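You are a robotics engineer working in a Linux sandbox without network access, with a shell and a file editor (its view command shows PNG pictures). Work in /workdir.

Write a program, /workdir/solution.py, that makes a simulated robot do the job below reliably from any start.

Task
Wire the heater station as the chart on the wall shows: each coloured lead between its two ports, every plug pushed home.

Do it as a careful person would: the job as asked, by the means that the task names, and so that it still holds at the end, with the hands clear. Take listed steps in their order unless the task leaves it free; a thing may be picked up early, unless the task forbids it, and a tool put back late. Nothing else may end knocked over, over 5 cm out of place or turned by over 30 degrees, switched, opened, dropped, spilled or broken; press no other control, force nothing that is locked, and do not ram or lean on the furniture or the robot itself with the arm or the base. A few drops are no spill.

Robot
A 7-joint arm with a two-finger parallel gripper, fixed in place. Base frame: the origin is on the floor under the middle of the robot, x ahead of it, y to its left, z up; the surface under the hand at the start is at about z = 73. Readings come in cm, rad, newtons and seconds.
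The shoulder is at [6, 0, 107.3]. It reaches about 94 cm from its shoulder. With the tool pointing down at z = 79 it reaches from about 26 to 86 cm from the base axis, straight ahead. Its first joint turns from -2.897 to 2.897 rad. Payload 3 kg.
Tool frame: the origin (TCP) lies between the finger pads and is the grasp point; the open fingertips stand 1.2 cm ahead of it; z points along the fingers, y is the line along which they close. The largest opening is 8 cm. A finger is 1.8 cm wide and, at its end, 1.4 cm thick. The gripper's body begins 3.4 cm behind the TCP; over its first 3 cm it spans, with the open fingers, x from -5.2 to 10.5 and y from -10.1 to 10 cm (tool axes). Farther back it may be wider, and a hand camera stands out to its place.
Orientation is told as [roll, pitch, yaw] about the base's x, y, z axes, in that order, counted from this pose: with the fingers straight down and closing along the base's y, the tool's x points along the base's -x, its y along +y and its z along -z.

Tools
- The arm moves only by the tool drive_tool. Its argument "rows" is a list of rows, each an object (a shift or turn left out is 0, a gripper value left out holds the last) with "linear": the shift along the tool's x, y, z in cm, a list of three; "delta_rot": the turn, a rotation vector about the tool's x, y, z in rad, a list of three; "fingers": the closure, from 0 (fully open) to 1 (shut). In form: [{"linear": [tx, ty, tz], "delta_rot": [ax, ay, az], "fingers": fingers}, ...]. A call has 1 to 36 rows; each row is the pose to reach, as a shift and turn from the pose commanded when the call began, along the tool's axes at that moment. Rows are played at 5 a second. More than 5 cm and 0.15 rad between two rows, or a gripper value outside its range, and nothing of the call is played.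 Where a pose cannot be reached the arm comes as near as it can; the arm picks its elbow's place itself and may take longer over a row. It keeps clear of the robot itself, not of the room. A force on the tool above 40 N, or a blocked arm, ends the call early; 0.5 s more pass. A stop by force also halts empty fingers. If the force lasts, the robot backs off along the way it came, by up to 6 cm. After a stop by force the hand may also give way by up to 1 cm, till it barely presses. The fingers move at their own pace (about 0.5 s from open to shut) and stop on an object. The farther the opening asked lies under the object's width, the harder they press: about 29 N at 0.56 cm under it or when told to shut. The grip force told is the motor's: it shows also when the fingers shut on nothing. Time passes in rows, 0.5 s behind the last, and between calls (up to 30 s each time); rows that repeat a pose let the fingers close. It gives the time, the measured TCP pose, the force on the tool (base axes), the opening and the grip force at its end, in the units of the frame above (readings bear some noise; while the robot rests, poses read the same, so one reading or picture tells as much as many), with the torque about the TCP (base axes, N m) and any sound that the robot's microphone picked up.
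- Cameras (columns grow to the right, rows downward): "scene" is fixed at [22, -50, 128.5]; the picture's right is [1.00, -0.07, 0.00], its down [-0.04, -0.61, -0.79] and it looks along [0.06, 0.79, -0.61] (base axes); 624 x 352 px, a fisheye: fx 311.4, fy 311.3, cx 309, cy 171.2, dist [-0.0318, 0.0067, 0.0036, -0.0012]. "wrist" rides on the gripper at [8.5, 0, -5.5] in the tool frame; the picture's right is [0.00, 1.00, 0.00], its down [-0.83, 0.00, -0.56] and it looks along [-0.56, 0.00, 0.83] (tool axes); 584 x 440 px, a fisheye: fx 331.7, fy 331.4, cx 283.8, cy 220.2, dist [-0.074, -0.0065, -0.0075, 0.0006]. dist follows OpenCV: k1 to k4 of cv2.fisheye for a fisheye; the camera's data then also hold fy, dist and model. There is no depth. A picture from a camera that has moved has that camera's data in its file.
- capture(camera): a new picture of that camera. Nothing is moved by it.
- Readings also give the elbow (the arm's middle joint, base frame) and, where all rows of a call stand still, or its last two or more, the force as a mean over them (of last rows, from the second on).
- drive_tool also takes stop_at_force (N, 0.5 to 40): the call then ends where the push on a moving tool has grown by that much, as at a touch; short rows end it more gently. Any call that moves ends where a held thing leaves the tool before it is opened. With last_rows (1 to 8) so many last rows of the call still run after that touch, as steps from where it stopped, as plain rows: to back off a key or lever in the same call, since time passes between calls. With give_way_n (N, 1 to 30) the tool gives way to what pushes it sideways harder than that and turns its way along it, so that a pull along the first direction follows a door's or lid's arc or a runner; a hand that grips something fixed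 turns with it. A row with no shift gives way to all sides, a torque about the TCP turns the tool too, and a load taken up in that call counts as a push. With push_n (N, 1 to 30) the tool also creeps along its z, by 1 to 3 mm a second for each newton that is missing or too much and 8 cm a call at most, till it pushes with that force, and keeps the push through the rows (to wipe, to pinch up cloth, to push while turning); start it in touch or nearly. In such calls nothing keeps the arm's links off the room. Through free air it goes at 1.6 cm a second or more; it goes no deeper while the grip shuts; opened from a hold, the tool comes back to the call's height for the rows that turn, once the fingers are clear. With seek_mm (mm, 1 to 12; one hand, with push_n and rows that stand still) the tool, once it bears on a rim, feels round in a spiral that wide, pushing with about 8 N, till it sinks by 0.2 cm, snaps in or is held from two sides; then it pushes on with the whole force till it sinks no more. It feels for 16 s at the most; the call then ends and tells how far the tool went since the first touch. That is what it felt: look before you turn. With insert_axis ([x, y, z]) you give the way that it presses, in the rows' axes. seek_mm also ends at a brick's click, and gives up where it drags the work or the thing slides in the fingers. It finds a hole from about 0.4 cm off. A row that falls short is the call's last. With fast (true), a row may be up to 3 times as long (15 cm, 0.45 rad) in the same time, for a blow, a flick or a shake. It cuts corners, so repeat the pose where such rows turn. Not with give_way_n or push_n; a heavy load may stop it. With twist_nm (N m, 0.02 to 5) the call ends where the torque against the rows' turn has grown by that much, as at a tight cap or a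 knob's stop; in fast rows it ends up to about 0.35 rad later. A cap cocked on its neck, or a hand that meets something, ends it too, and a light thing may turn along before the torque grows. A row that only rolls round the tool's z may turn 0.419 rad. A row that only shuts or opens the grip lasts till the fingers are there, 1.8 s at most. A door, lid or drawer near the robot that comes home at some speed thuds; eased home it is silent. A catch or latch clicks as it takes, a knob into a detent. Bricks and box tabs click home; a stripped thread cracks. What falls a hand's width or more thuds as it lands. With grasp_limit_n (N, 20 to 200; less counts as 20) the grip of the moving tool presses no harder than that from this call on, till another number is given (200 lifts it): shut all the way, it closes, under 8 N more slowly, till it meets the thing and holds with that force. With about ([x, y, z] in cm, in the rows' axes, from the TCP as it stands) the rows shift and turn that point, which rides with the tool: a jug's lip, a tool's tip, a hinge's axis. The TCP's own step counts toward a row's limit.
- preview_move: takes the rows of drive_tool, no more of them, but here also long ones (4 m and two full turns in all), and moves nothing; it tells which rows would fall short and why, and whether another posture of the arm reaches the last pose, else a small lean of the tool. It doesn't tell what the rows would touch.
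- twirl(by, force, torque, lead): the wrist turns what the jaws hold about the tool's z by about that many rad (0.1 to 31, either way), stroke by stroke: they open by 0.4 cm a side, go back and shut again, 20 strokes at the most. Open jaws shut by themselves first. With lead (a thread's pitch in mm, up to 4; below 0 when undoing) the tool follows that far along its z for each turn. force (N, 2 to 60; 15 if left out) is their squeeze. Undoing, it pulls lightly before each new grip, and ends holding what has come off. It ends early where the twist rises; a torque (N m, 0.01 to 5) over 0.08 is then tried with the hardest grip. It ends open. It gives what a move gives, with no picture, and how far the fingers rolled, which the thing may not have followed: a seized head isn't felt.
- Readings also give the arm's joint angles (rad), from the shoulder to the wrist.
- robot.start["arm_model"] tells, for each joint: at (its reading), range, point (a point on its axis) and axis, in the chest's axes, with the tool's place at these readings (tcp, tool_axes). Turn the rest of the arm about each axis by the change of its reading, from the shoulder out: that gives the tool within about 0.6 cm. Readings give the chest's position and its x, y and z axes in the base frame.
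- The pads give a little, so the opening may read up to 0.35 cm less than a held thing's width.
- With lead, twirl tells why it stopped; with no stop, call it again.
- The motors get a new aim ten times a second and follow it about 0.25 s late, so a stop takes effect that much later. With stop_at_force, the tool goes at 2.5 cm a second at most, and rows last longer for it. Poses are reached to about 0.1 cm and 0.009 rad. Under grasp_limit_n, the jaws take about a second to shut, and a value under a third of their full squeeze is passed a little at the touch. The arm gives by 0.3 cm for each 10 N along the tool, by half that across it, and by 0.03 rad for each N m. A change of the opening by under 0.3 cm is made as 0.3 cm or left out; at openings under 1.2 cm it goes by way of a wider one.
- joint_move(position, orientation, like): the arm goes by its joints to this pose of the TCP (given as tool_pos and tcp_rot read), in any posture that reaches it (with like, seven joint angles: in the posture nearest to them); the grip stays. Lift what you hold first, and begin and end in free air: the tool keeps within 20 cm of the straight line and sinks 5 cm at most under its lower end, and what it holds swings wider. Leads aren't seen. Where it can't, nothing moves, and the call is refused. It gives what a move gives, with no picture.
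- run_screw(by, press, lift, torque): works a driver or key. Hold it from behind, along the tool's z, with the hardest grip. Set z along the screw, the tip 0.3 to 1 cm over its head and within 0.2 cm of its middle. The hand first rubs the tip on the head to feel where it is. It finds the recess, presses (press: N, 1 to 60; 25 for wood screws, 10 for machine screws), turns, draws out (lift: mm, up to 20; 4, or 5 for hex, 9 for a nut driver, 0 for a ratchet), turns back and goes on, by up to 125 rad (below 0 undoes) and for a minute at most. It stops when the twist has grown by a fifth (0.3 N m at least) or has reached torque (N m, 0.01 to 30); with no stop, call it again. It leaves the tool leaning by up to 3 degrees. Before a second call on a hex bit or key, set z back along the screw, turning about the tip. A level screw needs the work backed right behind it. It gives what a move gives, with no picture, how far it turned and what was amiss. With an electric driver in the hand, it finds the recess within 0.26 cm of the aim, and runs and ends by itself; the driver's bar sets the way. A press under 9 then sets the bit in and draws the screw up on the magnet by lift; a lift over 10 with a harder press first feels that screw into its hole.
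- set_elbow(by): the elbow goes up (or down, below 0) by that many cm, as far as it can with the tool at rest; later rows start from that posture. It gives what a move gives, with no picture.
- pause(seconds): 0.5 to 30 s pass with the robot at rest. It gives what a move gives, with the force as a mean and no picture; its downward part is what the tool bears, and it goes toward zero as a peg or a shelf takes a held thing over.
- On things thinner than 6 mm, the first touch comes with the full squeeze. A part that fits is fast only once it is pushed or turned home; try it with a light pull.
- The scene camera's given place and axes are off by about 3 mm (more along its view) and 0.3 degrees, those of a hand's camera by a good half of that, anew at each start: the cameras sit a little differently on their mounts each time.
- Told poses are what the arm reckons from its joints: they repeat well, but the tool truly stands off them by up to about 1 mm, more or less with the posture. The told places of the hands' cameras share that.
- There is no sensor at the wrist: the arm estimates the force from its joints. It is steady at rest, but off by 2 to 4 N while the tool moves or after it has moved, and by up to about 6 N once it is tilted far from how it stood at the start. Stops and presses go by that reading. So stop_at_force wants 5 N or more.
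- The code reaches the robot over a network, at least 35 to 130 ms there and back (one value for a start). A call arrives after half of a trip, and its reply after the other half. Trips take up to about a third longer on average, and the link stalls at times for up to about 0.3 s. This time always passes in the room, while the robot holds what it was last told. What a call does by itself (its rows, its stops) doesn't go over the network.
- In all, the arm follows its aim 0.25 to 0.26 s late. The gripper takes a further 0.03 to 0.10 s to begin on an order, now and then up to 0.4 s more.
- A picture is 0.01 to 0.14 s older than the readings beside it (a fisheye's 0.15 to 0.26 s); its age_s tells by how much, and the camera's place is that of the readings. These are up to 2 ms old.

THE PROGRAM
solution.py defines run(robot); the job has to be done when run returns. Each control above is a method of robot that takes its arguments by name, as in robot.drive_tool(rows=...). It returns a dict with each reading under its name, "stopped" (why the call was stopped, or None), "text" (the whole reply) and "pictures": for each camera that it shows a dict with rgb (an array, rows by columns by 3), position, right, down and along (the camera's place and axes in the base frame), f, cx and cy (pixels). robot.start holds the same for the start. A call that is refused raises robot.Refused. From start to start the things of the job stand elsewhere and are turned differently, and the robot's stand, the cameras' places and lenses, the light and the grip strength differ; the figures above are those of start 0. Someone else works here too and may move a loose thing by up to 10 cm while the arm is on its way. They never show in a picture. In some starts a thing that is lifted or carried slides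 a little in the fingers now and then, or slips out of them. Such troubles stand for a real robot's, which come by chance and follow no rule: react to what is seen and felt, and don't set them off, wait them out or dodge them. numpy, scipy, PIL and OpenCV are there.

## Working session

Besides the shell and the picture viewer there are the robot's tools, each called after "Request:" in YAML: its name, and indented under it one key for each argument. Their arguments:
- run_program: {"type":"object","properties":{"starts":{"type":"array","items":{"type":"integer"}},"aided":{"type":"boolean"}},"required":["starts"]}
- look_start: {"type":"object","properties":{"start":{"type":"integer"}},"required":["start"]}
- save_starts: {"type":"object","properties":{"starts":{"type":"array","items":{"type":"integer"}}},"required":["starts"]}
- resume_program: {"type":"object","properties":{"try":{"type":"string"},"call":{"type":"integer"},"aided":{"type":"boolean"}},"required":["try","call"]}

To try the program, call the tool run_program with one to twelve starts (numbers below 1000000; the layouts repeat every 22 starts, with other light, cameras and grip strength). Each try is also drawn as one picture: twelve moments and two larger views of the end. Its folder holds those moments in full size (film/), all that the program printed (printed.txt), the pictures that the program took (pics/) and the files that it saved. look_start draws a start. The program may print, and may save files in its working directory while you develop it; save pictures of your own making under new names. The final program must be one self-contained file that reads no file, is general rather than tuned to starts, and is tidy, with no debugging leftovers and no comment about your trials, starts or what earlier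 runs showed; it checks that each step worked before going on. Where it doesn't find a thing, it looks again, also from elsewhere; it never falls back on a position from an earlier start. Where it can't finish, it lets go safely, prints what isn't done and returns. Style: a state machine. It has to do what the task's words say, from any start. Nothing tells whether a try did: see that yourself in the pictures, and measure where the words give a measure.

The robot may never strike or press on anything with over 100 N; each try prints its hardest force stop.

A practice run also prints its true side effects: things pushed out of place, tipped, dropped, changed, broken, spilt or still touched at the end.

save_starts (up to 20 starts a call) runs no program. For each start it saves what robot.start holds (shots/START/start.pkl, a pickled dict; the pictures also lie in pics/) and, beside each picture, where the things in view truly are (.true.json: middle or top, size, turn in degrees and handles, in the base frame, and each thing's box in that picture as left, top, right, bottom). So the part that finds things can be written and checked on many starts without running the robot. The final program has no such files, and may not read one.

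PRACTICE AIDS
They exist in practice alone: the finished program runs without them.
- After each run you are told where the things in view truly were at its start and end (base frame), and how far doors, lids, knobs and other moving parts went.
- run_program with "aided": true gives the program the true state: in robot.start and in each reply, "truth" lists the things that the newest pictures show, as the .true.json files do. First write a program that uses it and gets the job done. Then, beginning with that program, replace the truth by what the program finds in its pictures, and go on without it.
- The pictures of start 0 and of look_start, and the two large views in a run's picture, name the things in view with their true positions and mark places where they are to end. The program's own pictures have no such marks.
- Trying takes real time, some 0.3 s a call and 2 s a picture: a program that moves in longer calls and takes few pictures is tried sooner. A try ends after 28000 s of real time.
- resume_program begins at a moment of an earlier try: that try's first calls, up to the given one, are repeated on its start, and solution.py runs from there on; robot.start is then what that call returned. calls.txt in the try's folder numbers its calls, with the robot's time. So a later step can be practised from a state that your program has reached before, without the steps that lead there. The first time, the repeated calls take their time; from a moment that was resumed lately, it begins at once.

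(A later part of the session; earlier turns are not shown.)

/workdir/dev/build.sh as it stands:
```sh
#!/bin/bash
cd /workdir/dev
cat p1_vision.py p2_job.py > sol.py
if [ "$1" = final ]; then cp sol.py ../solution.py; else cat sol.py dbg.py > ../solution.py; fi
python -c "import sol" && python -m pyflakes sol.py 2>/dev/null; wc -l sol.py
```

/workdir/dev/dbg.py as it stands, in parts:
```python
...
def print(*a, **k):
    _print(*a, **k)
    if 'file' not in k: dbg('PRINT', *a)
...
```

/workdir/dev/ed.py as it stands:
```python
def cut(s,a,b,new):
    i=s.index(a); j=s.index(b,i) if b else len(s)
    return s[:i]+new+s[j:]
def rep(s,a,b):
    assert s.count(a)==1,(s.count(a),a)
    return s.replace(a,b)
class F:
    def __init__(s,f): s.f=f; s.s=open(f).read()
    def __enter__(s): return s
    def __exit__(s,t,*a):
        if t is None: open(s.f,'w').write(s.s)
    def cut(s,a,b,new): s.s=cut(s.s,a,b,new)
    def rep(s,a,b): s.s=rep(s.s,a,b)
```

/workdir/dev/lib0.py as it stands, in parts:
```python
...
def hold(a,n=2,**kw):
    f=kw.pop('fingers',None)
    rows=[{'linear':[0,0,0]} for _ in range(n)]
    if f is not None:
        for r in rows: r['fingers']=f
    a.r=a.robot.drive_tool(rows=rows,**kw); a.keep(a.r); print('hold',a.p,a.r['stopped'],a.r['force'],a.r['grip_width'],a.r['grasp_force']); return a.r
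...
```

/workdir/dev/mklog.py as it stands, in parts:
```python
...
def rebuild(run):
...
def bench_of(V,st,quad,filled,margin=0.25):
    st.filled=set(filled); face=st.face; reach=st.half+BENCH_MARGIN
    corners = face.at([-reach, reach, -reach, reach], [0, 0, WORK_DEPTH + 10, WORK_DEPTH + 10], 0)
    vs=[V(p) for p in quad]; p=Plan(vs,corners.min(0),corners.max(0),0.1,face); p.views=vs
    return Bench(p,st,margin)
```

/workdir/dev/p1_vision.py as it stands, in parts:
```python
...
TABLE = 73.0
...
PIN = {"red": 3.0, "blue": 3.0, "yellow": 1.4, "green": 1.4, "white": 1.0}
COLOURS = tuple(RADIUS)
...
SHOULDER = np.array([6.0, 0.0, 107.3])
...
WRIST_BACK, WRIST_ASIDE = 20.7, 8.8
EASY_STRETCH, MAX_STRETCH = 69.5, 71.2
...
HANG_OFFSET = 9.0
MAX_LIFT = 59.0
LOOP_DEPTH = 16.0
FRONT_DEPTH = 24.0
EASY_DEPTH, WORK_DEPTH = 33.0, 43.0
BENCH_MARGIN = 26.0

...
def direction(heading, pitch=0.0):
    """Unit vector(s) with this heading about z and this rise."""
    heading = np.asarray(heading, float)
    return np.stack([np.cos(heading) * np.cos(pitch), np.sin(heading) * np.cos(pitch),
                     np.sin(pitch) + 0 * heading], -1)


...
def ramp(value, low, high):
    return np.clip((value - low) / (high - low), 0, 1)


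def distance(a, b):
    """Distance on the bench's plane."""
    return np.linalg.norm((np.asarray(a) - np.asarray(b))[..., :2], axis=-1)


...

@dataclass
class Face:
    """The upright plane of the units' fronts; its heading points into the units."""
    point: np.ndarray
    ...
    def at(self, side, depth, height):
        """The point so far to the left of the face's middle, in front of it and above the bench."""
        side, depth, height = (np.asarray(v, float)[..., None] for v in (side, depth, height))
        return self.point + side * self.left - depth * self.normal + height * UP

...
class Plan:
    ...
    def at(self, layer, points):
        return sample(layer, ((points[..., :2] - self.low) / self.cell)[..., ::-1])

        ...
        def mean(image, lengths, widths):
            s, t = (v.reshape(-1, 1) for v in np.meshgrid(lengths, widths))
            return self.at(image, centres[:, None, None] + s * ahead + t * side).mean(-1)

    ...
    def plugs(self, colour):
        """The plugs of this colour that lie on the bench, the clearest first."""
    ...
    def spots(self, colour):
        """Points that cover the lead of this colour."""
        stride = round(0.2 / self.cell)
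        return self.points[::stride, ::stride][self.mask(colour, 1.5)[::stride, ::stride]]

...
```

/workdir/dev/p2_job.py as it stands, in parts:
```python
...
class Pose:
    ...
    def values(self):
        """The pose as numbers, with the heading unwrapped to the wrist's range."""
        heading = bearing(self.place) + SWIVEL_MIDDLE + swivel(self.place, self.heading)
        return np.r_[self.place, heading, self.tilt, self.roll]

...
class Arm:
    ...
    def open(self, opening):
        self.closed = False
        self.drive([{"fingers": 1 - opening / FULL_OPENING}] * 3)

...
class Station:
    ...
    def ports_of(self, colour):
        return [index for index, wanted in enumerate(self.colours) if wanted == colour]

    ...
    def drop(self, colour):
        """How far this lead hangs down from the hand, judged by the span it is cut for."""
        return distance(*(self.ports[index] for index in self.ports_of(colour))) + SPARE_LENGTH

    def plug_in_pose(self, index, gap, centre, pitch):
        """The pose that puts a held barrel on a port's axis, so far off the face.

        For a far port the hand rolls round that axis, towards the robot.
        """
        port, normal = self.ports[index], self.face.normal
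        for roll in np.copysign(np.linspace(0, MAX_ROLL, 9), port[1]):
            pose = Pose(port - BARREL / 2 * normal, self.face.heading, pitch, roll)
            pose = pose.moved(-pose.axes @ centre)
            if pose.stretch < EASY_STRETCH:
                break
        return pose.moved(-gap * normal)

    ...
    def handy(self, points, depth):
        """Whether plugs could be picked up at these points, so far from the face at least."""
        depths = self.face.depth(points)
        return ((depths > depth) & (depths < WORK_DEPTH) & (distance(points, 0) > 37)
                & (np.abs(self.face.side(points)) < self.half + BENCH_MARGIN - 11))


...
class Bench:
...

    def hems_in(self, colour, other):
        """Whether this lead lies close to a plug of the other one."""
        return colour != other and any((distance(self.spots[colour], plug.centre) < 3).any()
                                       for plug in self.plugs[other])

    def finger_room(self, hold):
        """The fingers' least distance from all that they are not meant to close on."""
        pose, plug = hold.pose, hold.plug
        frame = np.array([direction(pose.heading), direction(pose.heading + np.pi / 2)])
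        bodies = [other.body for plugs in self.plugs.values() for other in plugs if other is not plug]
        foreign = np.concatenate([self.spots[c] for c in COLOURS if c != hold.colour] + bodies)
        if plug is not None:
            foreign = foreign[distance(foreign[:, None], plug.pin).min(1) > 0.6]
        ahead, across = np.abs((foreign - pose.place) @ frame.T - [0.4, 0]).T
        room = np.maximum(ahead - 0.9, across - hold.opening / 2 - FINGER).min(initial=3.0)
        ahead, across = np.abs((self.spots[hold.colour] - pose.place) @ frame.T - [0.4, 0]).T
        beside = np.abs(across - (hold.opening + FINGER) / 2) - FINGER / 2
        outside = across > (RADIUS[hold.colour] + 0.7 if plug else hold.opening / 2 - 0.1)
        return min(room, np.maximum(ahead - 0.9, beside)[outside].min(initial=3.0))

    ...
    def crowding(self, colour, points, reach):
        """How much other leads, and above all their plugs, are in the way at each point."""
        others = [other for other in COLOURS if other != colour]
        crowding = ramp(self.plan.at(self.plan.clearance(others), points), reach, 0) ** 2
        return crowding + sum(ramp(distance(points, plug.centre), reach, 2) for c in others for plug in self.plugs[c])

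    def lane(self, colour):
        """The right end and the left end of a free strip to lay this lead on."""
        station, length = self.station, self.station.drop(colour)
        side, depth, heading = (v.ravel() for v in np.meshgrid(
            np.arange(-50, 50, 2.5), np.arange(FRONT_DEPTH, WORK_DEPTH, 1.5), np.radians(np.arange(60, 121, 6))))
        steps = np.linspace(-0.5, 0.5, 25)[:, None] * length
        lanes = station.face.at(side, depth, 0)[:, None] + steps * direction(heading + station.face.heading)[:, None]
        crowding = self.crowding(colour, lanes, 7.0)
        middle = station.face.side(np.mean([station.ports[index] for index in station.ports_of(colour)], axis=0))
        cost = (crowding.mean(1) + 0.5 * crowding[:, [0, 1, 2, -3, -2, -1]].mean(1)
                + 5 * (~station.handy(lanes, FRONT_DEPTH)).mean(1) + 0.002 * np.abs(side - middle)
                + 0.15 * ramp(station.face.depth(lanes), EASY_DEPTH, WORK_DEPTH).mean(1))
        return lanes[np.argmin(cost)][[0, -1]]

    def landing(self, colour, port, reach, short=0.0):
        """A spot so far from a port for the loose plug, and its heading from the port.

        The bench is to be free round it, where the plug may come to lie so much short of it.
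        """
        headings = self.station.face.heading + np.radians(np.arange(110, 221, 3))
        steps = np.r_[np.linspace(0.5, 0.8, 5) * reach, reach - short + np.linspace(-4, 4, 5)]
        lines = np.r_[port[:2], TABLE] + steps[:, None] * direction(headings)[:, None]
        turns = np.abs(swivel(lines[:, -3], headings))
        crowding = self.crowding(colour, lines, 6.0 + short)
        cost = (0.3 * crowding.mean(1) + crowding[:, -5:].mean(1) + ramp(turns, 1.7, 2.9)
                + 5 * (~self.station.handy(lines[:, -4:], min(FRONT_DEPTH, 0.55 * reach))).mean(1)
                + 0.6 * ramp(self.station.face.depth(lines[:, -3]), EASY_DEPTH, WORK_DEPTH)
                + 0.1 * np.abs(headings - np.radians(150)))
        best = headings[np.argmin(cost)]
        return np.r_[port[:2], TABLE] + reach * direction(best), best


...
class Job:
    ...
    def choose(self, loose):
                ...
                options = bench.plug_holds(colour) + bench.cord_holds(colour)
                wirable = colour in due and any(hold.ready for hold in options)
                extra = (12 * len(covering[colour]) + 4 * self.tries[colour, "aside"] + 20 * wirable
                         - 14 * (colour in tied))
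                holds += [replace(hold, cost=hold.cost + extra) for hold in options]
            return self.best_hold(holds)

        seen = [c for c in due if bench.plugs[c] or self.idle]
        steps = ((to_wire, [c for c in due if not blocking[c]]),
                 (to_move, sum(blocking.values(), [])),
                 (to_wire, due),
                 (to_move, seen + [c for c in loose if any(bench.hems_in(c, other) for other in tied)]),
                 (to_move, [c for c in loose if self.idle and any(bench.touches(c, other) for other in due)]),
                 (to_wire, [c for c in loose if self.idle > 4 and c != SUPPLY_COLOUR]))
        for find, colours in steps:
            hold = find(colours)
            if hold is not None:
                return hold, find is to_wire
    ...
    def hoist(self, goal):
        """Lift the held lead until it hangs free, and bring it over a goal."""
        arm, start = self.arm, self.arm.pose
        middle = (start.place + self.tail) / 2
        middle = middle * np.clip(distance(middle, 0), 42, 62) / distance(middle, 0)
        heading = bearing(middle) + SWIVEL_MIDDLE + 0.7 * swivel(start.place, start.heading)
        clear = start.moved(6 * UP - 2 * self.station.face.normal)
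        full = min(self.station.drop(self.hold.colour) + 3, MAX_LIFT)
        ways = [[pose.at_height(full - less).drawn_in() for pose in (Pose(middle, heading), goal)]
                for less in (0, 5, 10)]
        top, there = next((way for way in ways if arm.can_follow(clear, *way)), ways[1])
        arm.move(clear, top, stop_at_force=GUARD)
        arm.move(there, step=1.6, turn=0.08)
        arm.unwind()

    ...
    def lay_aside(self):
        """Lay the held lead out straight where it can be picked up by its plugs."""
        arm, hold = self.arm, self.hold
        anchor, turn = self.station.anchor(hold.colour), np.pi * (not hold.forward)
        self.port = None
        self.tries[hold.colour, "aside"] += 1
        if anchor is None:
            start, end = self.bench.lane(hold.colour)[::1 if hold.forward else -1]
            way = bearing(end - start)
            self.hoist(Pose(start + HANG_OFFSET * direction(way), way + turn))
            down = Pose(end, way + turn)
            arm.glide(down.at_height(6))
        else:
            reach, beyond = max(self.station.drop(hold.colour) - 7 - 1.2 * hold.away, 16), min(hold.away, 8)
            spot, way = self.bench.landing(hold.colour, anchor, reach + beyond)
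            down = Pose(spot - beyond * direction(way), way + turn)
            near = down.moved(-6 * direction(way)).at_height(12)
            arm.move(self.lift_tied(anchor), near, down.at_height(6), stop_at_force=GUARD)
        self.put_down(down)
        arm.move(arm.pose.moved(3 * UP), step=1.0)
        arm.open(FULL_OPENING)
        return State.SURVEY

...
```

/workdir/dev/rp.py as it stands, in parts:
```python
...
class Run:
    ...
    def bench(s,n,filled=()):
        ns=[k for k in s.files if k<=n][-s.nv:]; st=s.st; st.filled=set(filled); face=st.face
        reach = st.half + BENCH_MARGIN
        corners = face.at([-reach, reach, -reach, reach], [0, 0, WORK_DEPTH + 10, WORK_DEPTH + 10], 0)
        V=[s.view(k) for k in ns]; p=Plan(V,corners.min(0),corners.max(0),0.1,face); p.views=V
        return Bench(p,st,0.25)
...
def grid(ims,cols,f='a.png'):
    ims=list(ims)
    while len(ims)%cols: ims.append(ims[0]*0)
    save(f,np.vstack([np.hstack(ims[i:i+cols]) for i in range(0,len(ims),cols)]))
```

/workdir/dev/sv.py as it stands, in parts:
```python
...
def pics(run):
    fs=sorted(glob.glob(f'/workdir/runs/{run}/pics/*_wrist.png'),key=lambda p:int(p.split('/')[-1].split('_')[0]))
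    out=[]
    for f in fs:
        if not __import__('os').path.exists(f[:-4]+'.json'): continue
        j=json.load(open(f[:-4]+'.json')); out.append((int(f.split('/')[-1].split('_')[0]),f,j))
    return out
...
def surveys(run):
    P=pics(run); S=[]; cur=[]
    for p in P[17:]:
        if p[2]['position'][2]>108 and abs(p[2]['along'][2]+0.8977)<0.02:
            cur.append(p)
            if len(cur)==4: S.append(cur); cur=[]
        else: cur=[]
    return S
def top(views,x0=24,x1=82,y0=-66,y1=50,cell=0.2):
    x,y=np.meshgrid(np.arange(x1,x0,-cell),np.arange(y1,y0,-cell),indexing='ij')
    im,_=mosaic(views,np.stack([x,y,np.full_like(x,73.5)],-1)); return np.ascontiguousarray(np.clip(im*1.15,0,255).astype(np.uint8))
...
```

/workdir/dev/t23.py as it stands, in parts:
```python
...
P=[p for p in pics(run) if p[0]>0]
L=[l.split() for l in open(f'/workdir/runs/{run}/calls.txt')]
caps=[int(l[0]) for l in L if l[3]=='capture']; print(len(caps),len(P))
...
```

View /workdir/dev/a.png

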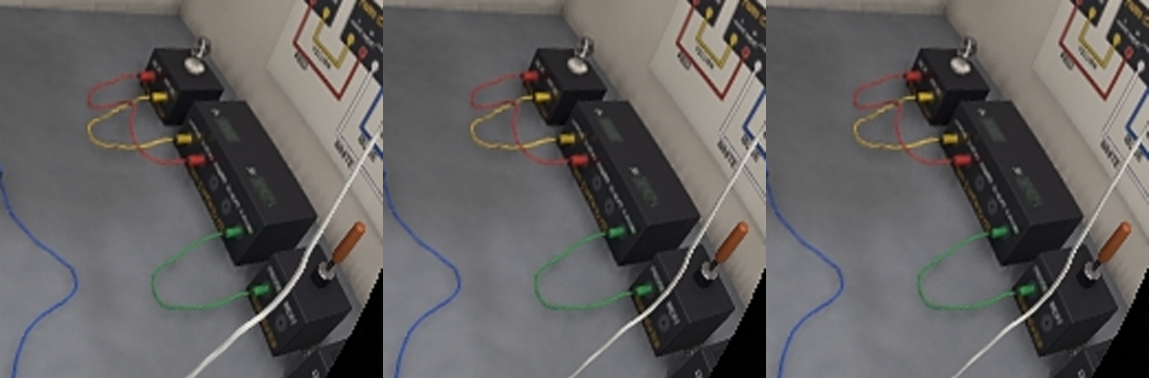

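```bash
cd /workdir/dev; cp p1_vision.py p1_v25.bak; cp p2_job.py p2_v25.bak; cat > e28.py <<'E'
from ed import F
with F('p1_vision.py') as f:
    f.rep('''EASY_DEPTH, WORK_DEPTH = 33.0, 43.0
''','''EASY_DEPTH, WORK_DEPTH, EDGE_DEPTH = 33.0, 43.0, 54.0
''')
with F('p2_job.py') as f:
    f.rep('''@dataclass
class Pose:
''','''def reach_at(height):
    """About how far out the hand gets at this height above the bench."""
    return np.sqrt(EASY_STRETCH ** 2 - (TABLE + height + WRIST_BACK - SHOULDER[2]) ** 2) + WRIST_ASIDE


@dataclass
class Pose:
''')
    f.rep('''    def plug_in_pose(self, index, gap, centre, pitch):
''','''    def lift(self, colour):
        """How high the hand goes to make this lead hang free."""
        return min(self.drop(colour) + 3, MAX_LIFT)

    def plug_in_pose(self, index, gap, centre, pitch):
''')
    f.rep('''        full = min(self.station.drop(self.hold.colour) + 3, MAX_LIFT)
''','''        full = self.station.lift(self.hold.colour)
''')
    f.cut('''    def hems_in(self''','''    def finger_room(''','''    def hems_in(self, colour, other):
        """Whether this lead, or a pin of it, lies close to a plug of the other one."""
        points = np.concatenate([self.spots[colour]] + [plug.pin for plug in self.plugs[colour]])
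        return colour != other and any((distance(points, plug.centre) < 3.5).any() for plug in self.plugs[other])

    def overhangs(self, colour):
        """Whether this lead runs out so near the bench's edge that it might slide off."""
        return (self.station.face.depth(self.spots[colour]) > EDGE_DEPTH - 7).sum() > 20

''')
    f.rep('''        return crowding + sum(ramp(distance(points, plug.centre), reach, 2) for c in others for plug in self.plugs[c])
''','''        for plug in (plug for other in others for plug in self.plugs[other]):
            half = PIN[plug.colour] / 2
            crowding = crowding + ramp(distance(points, plug.centre + half * plug.axis) - half / 2, reach, 2)
        return crowding
''')
    f.cut('''    def lane(self''','''    def landing(''','''    def lane(self, colour, leftward):
        """The start and the end of a free strip to lay this lead on.

        The hanging end lands at the start and may slide, the more so the longer the lead.
        """
        station, face, length = self.station, self.station.face, self.station.drop(colour)
        side, depth, heading = (v.ravel() for v in np.meshgrid(
            np.arange(-50, 50, 2.5), np.arange(FRONT_DEPTH, WORK_DEPTH, 1.5), np.radians(np.arange(60, 121, 6))))
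        steps = np.linspace(-0.5, 0.5, 25)[:, None] * (length if leftward else -length)
        lanes = face.at(side, depth, 0)[:, None] + steps * direction(heading + face.heading)[:, None]
        crowding = self.crowding(colour, lanes, 7.0)
        middle = face.side(np.mean([station.ports[index] for index in station.ports_of(colour)], axis=0))
        hanging = lanes[:, 0] * np.minimum(reach_at(station.lift(colour)) / distance(lanes[:, :1], 0), 1)
        cost = (crowding.mean(1) + 0.5 * crowding[:, [0, 1, 2, -3, -2, -1]].mean(1)
                + 5 * (~station.handy(lanes, FRONT_DEPTH)).mean(1) + 0.002 * np.abs(side - middle)
                + 0.15 * ramp(face.depth(lanes), EASY_DEPTH, WORK_DEPTH).mean(1)
                + ramp(face.depth(hanging) + length / 2 - 15, EDGE_DEPTH - 10, EDGE_DEPTH) ** 2)
        return lanes[np.argmin(cost)][[0, -1]]

''')
    f.rep('''self.bench.lane(hold.colour)[::1 if hold.forward else -1]''','''self.bench.lane(hold.colour, hold.forward)''')
    f.rep('''            reach, beyond = max(self.station.drop(hold.colour) - 7 - 1.2 * hold.away, 16), min(hold.away, 8)
''','''            slack = 7 + 1.2 * hold.away + 4 * (self.tries[hold.colour, "tied"] % 3)
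            self.tries[hold.colour, "tied"] += 1
            reach, beyond = max(self.station.drop(hold.colour) - slack, 16), min(hold.away, 8)
''')
    f.rep('''        steps = ((to_wire, [c for c in due if not blocking[c]]),
''','''        steps = ((to_move, [c for c in loose if c not in tied and bench.overhangs(c) and self.tries[c, "aside"] < 5]),
                 (to_wire, [c for c in due if not blocking[c]]),
''')
E
python e28.py; ./build.sh; cat > t25.py <<'E'
from mklog import *
import sys
from multiprocessing import Pool
def one(run):
    V,st=rebuild(run); out=[]
    for k,q in enumerate(surveys(run)):
        b=bench_of(V,st,q,[])
        n={c:int((st.face.depth(b.spots[c])>EDGE_DEPTH-7).sum()) for c in COLOURS}
        if max(n.values())>0: out.append((k,{c:v for c,v in n.items() if v}))
    return run,out
if __name__=='__main__':
    runs=sorted(d.split('/')[-1] for d in glob.glob('/workdir/runs/02[35]_*'))
    with Pool(6) as p:
        for r,o in p.imap(one,runs):
            if o: print(r,o)
E
nproc; time python t25.py
```

```text
1679 sol.py
2
023_start1103 [(3, {'blue': 44}), (4, {'blue': 33}), (5, {'blue': 50}), (6, {'blue': 38}), (7, {'blue': 38}), (8, {'blue': 35})]
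023_start1126 [(7, {'red': 158}), (8, {'red': 157}), (9, {'red': 154}), (10, {'red': 167})]
023_start1149 [(3, {'blue': 108}), (4, {'blue': 105}), (5, {'blue': 105}), (6, {'blue': 104}), (7, {'blue': 105}), (8, {'blue': 110}), (9, {'blue': 105}), (10, {'blue': 103})]
023_start1218 [(1, {'red': 38}), (2, {'red': 51}), (3, {'red': 37, 'blue': 34}), (4, {'red': 32, 'blue': 33}), (5, {'red': 30, 'blue': 40}), (6, {'blue': 39}), (7, {'blue': 39}), (8, {'blue': 42}), (9, {'blue': 33}), (10, {'blue': 43})]
023_start1317 [(3, {'blue': 83}), (4, {'blue': 84}), (5, {'blue': 87}), (6, {'blue': 82}), (7, {'blue': 82}), (8, {'blue': 83}), (9, {'blue': 81}), (10, {'blue': 84}), (11, {'blue': 85})]
025_start2246 [(7, {'red': 49})]
025_start2279 [(13, {'white': 33}), (14, {'white': 49})]
025_start2302 [(1, {'red': 86}), (2, {'red': 91}), (3, {'red': 88}), (4, {'red': 86}), (5, {'red': 89}), (6, {'red': 91, 'green': 29}), (7, {'red': 95}), (8, {'red': 89}), (9, {'red': 93}), (10, {'red': 86})]
025_start2325 [(1, {'red': 102}), (2, {'red': 104}), (3, {'red': 103}), (4, {'red': 102}), (5, {'red': 106}), (6, {'red': 100}), (7, {'red': 104}), (8, {'red': 102})]
025_start2348 [(29, {'white': 59})]
025_start2371 [(1, {'white': 2}), (2, {'white': 2}), (3, {'white': 2}), (4, {'white': 2}), (5, {'white': 2}), (6, {'white': 2}), (8, {'white': 2}), (9, {'white': 1}), (10, {'white': 2}), (11, {'white': 2}), (12, {'white': 2})]
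025_start2418 [(2, {'green': 18}), (3, {'green': 17}), (4, {'green': 17}), (5, {'green': 17}), (6, {'red': 28, 'green': 15}), (7, {'red': 27}), (8, {'red': 28}), (9, {'red': 31}), (16, {'blue': 196})]
025_start2425 [(9, {'white': 32}), (10, {'white': 28}), (11, {'white': 24}), (12, {'white': 25}), (13, {'white': 29})]
real	3m10.659s
user	5m48.103s
sys	0m17.616s
```

```bash
cd /workdir/dev; python - <<'E'
from ed import F
with F('p2_job.py') as f:
    f.cut('''    def overhangs(self''','''    def finger_room(''','''    def overhangs(self, colour):
        """Whether an end of this lead runs out so near the bench's edge that it might slide off."""
        face, limit = self.station.face, EDGE_DEPTH - 7
        safe = [plug for plug in self.plugs[colour] if face.depth(plug.centre) < limit]
        return len(safe) < 2 and (face.depth(self.spots[colour]) > limit).sum() > 20

''')
E
./build.sh; cat > t26.py <<'E'
from mklog import *
ims=[]
for run,k in [('023_start1126',7),('023_start1149',3),('025_start2279',13),('025_start2302',1),('025_start2325',1),('025_start2418',16),('025_start2425',9),('025_start2348',29),('025_start2246',7)]:
    V,st=rebuild(run); q=surveys(run)[k]; b=bench_of(V,st,q,[])
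    print(run,k,[c for c in COLOURS if b.overhangs(c)])
    im=top([V(p) for p in q]); cv2.putText(im,f'{run[9:]} {k}',(5,40),0,.6,(0,255,255),1); ims.append(im)
grid(ims,3)
V,st=rebuild('025_start2348'); S=surveys('025_start2348')
for k,f in ((25,[0,1,2,3]),(28,[0,1,2,3,6,7]),(29,[0,1,2,3,6,7])):
    b=bench_of(V,st,S[k],f); print(k,b.lane('white',True)[:,:2].ravel(),b.lane('white',False)[:,:2].ravel())
b=bench_of(V,st,S[0],[]); print([b.lane(c,True)[:,:2].ravel() for c in COLOURS])
b=bench_of(V,st,S[8],[1,2,3]); print('hems',[c for c in COLOURS if b.hems_in(c,'red')],[b.landing('red',st.ports[3],r)[0] for r in (39,35,31)])
E
python t26.py
```

```text
1681 sol.py
023_start1126 7 ['red']
023_start1149 3 []
025_start2279 13 ['white']
025_start2302 1 []
025_start2325 1 ['red']
025_start2418 16 ['blue']
025_start2425 9 []
025_start2348 29 ['white']
025_start2246 7 []
25 [ 54.29 -37.89  54.15  24.63] [ 55.69   9.64  55.83 -52.88]
28 [ 54.29 -35.39  54.15  27.13] [ 55.69   9.64  55.83 -52.88]
29 [ 54.29 -35.39  54.15  27.13] [ 55.69   9.64  55.83 -52.88]
[array([ 44.67, -17.18,  39.72,  28.87]), array([ 47.15, -56.79,  37.42, -11.52]), array([38.28,  4.15, 49.04, 37.55]), array([44.28,  1.66, 55.05, 35.06]), array([ 56.42, -21.35,  36.96,  38.06])]
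hems ['blue'] [array([42.19, 12.29, 73.  ]), array([46.04, 11.2 , 73.  ]), array([49.89, 10.1 , 73.  ])]
```

View /workdir/dev/a.png

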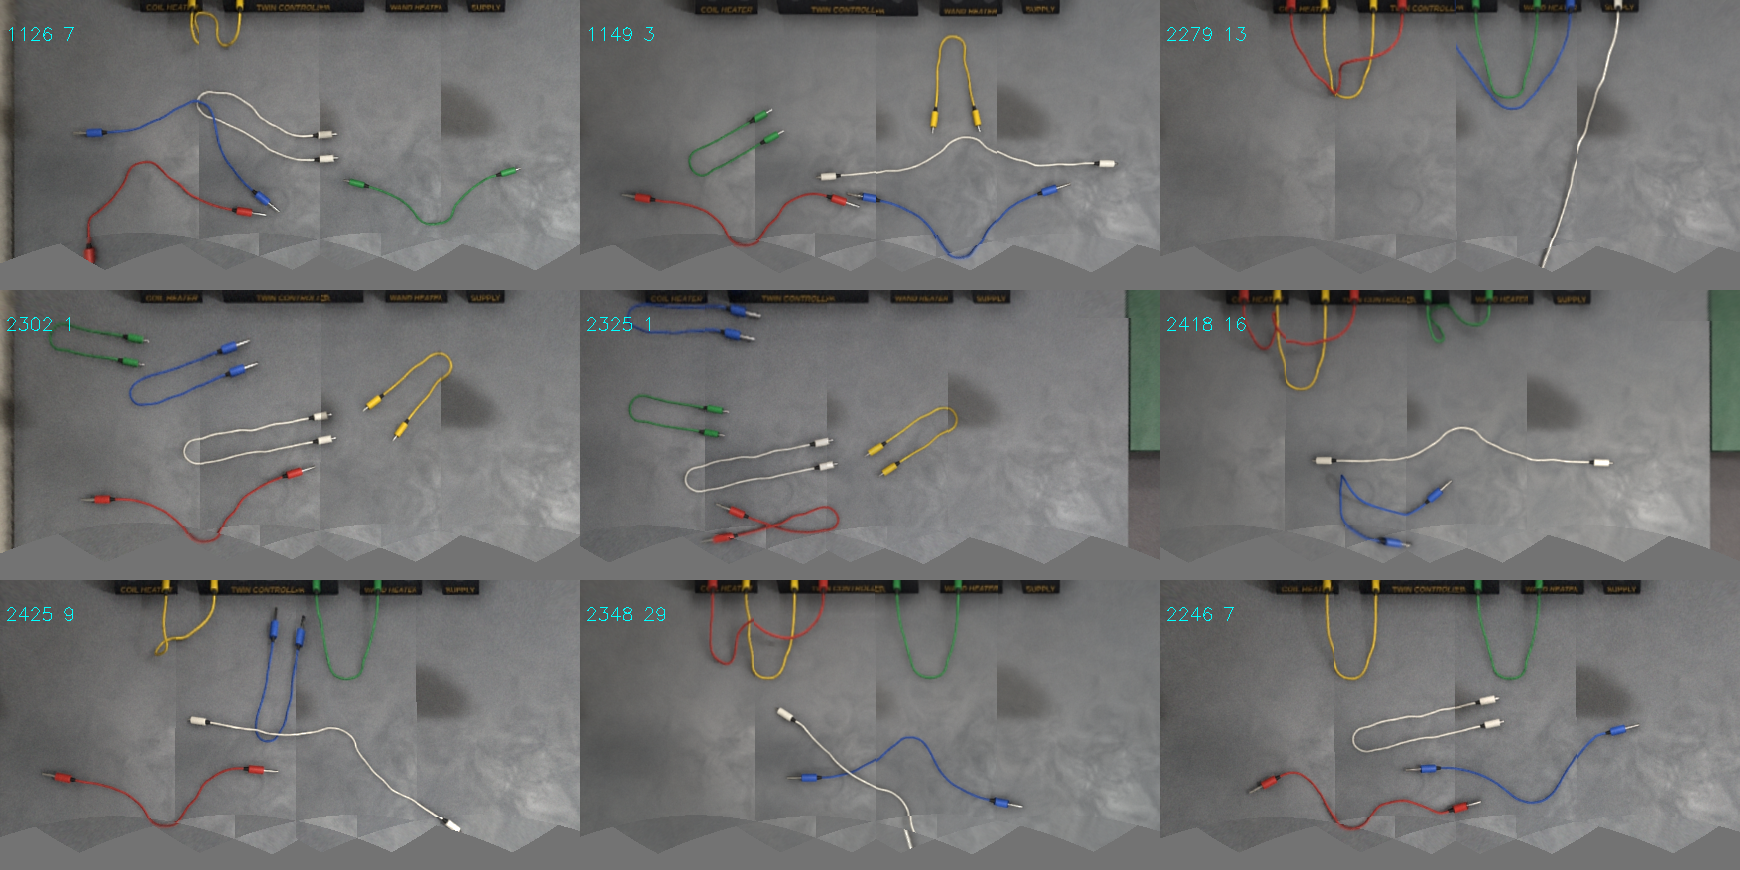

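```bash
cd /workdir/dev; cat > e29.py <<'E'
from ed import F
with F('p1_vision.py') as f:
    f.rep('''MAX_LIFT = 59.0
''','''MAX_LIFT, HOIST_RADIUS = 59.0, 62.0
''')
with F('p2_job.py') as f:
    f.rep('''    def plug_in_pose(self, index, gap, centre, pitch):
''','''    def safe_depth(self, colour):
        """How far from the face this lead may hang; a long one slides far towards the edge as it lands."""
        return EDGE_DEPTH + 5 - self.drop(colour) / 2

    def edge_risk(self, colour, points):
        return ramp(self.face.depth(points) - self.safe_depth(colour), 0, 10) ** 2

    def hoisting_spot(self, colour, point):
        """The spot near this point over which a lead can be lifted, within reach and off the edge."""
        point = point * min(HOIST_RADIUS / distance(point, 0), 1)
        ahead = max(point[0], self.face.at(0, self.safe_depth(colour) - HANG_OFFSET / 2, 0)[0])
        aside = np.sqrt(max(HOIST_RADIUS ** 2 - ahead ** 2, 0))
        return np.array([ahead, np.clip(point[1], -aside, aside), TABLE])

    def plug_in_pose(self, index, gap, centre, pitch):
''')
    f.rep('''        """The start and the end of a free strip to lay this lead on.

        The hanging end lands at the start and may slide, the more so the longer the lead.
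        """
''','''        """The start and the end of a free strip to lay this lead on; its hanging end lands at the start."""
''')
    f.rep('''                + 0.15 * ramp(face.depth(lanes), EASY_DEPTH, WORK_DEPTH).mean(1)
                + ramp(face.depth(hanging) + length / 2 - 15, EDGE_DEPTH - 10, EDGE_DEPTH) ** 2)
''','''                + 0.15 * ramp(face.depth(lanes), EASY_DEPTH, WORK_DEPTH).mean(1) + station.edge_risk(colour, hanging))
''')
    f.rep('''                + 0.1 * np.abs(headings - np.radians(150)))
''','''                + 0.1 * np.abs(headings - np.radians(150)) + self.station.edge_risk(colour, lines[:, -3]))
''')
    f.rep('''        middle = (start.place + self.tail) / 2
        middle = middle * np.clip(distance(middle, 0), 42, 62) / distance(middle, 0)
''','''        middle = self.station.hoisting_spot(self.hold.colour, (start.place + self.tail) / 2)
''')
E
python e29.py; ./build.sh; cat > t27.py <<'E'
from mklog import *
import sys
def callmap(run):
    P=[p for p in pics(run) if p[0]>0]
    L=[l.split() for l in open(f'/workdir/runs/{run}/calls.txt')]
    caps=[int(l[0]) for l in L if l[3]=='capture']
    return P,L,dict(zip([p[0] for p in P][::-1],caps[::-1]))
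if __name__=='__main__':
    run=sys.argv[1]; P,L,m=callmap(run); S=surveys(run); V,st=rebuild(run)
    print([(k,m[q[0][0]]) for k,q in enumerate(S)])
    ims=[]
    for k in map(int,sys.argv[2].split(',')):
        im=top([V(p) for p in S[k]],cell=0.25); cv2.putText(im,f'{k}',(5,40),0,.6,(0,255,255),1); ims.append(im)
    grid(ims,4)
E
python t27.py 025_start2418 10,11,12,13,14,15,16,17; grep -n -i -E "stop|short" ../runs/025_start2418/calls.txt ../runs/025_start2394/calls.txt | head
```

```text
1690 sol.py
[(0, 56), (1, 124), (2, 163), (3, 197), (4, 253), (5, 304), (6, 344), (7, 398), (8, 437), (9, 493), (10, 552), (11, 609), (12, 644), (13, 679), (14, 714), (15, 749), (16, 784), (17, 844), (18, 914), (19, 974), (20, 1031)]
```

View /workdir/dev/a.png

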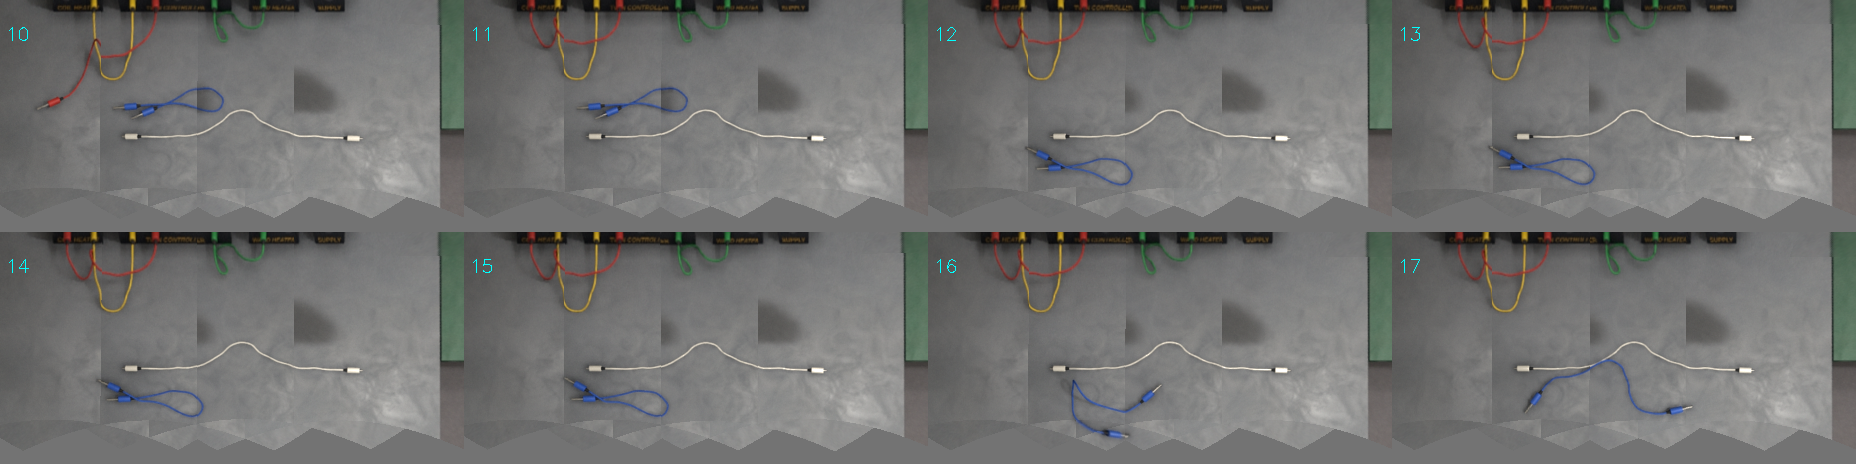

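```bash
cd /workdir/dev; ls; wc -l p1_vision.py p2_job.py; cat build.sh; ls /workdir; ls /workdir/runs 2>/dev/null | tail -40
```

```text
a.png
b.png
brief.sh
build.sh
cam.py
dbg.py
e20.py
e21.py
e22.py
e23.py
e24.py
e25.py
e26.py
e27.py
e28.py
e29.py
ed.py
final_023.py
fk.py
hd.py
lay.py
lib0.py
lint.py
m2.py
m_scene0.png
m_scene1.png
m_scene2.png
m_scene3.png
m_wrist0.png
m_wrist1.png
m_wrist2.png
m_wrist3.png
mklog.py
mkres.py
mm.py
mont.py
p1_v011.bak
p1_v15.bak
p1_v16.bak
p1_v22.bak
p1_v25.bak
p1_vision.py
p2_job.py
p2_v011.bak
p2_v15.bak
p2_v16.bak
p2_v22.bak
p2_v25.bak
rp.py
sol.py
summ.py
sv.py
t1.py
t10.py
t11.py
t12.py
t13.py
t14.py
t15.py
t16.py
t17.py
t18.py
t19.py
t2.py
t20.py
t21.py
t22.py
t23.py
t24.py
t25.py
t26.py
t27.py
t3.py
t4.py
t5.py
t6.py
t7.py
t8.py
t9.py
tv1.py
tv2.py
tv3.py
  710 p1_vision.py
  980 p2_job.py
 1690 total
#!/bin/bash
cd /workdir/dev
cat p1_vision.py p2_job.py > sol.py
if [ "$1" = final ]; then cp sol.py ../solution.py; else cat sol.py dbg.py > ../solution.py; fi
python -c "import sol" && python -m pyflakes sol.py 2>/dev/null; wc -l sol.py
dev
pics
runs
shots
solution.py
start0
022_start463
022_start486
022_start519
022_start542
022_start566
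022_start589
022_start612
022_start636
022_start659
022_start670
022_start697
023_start1103
023_start1126
023_start1149
023_start1172
023_start1195
023_start1218
023_start1241
023_start1265
023_start1288
023_start1317
023_start1341
023_start1352
024_start1103
025_start2200
025_start2223
025_start2246
025_start2279
025_start2302
025_start2325
025_start2348
025_start2371
025_start2394
025_start2418
025_start2425
025_start2451
026_start2348
027_start2348
028_start2348
029_start2348
```

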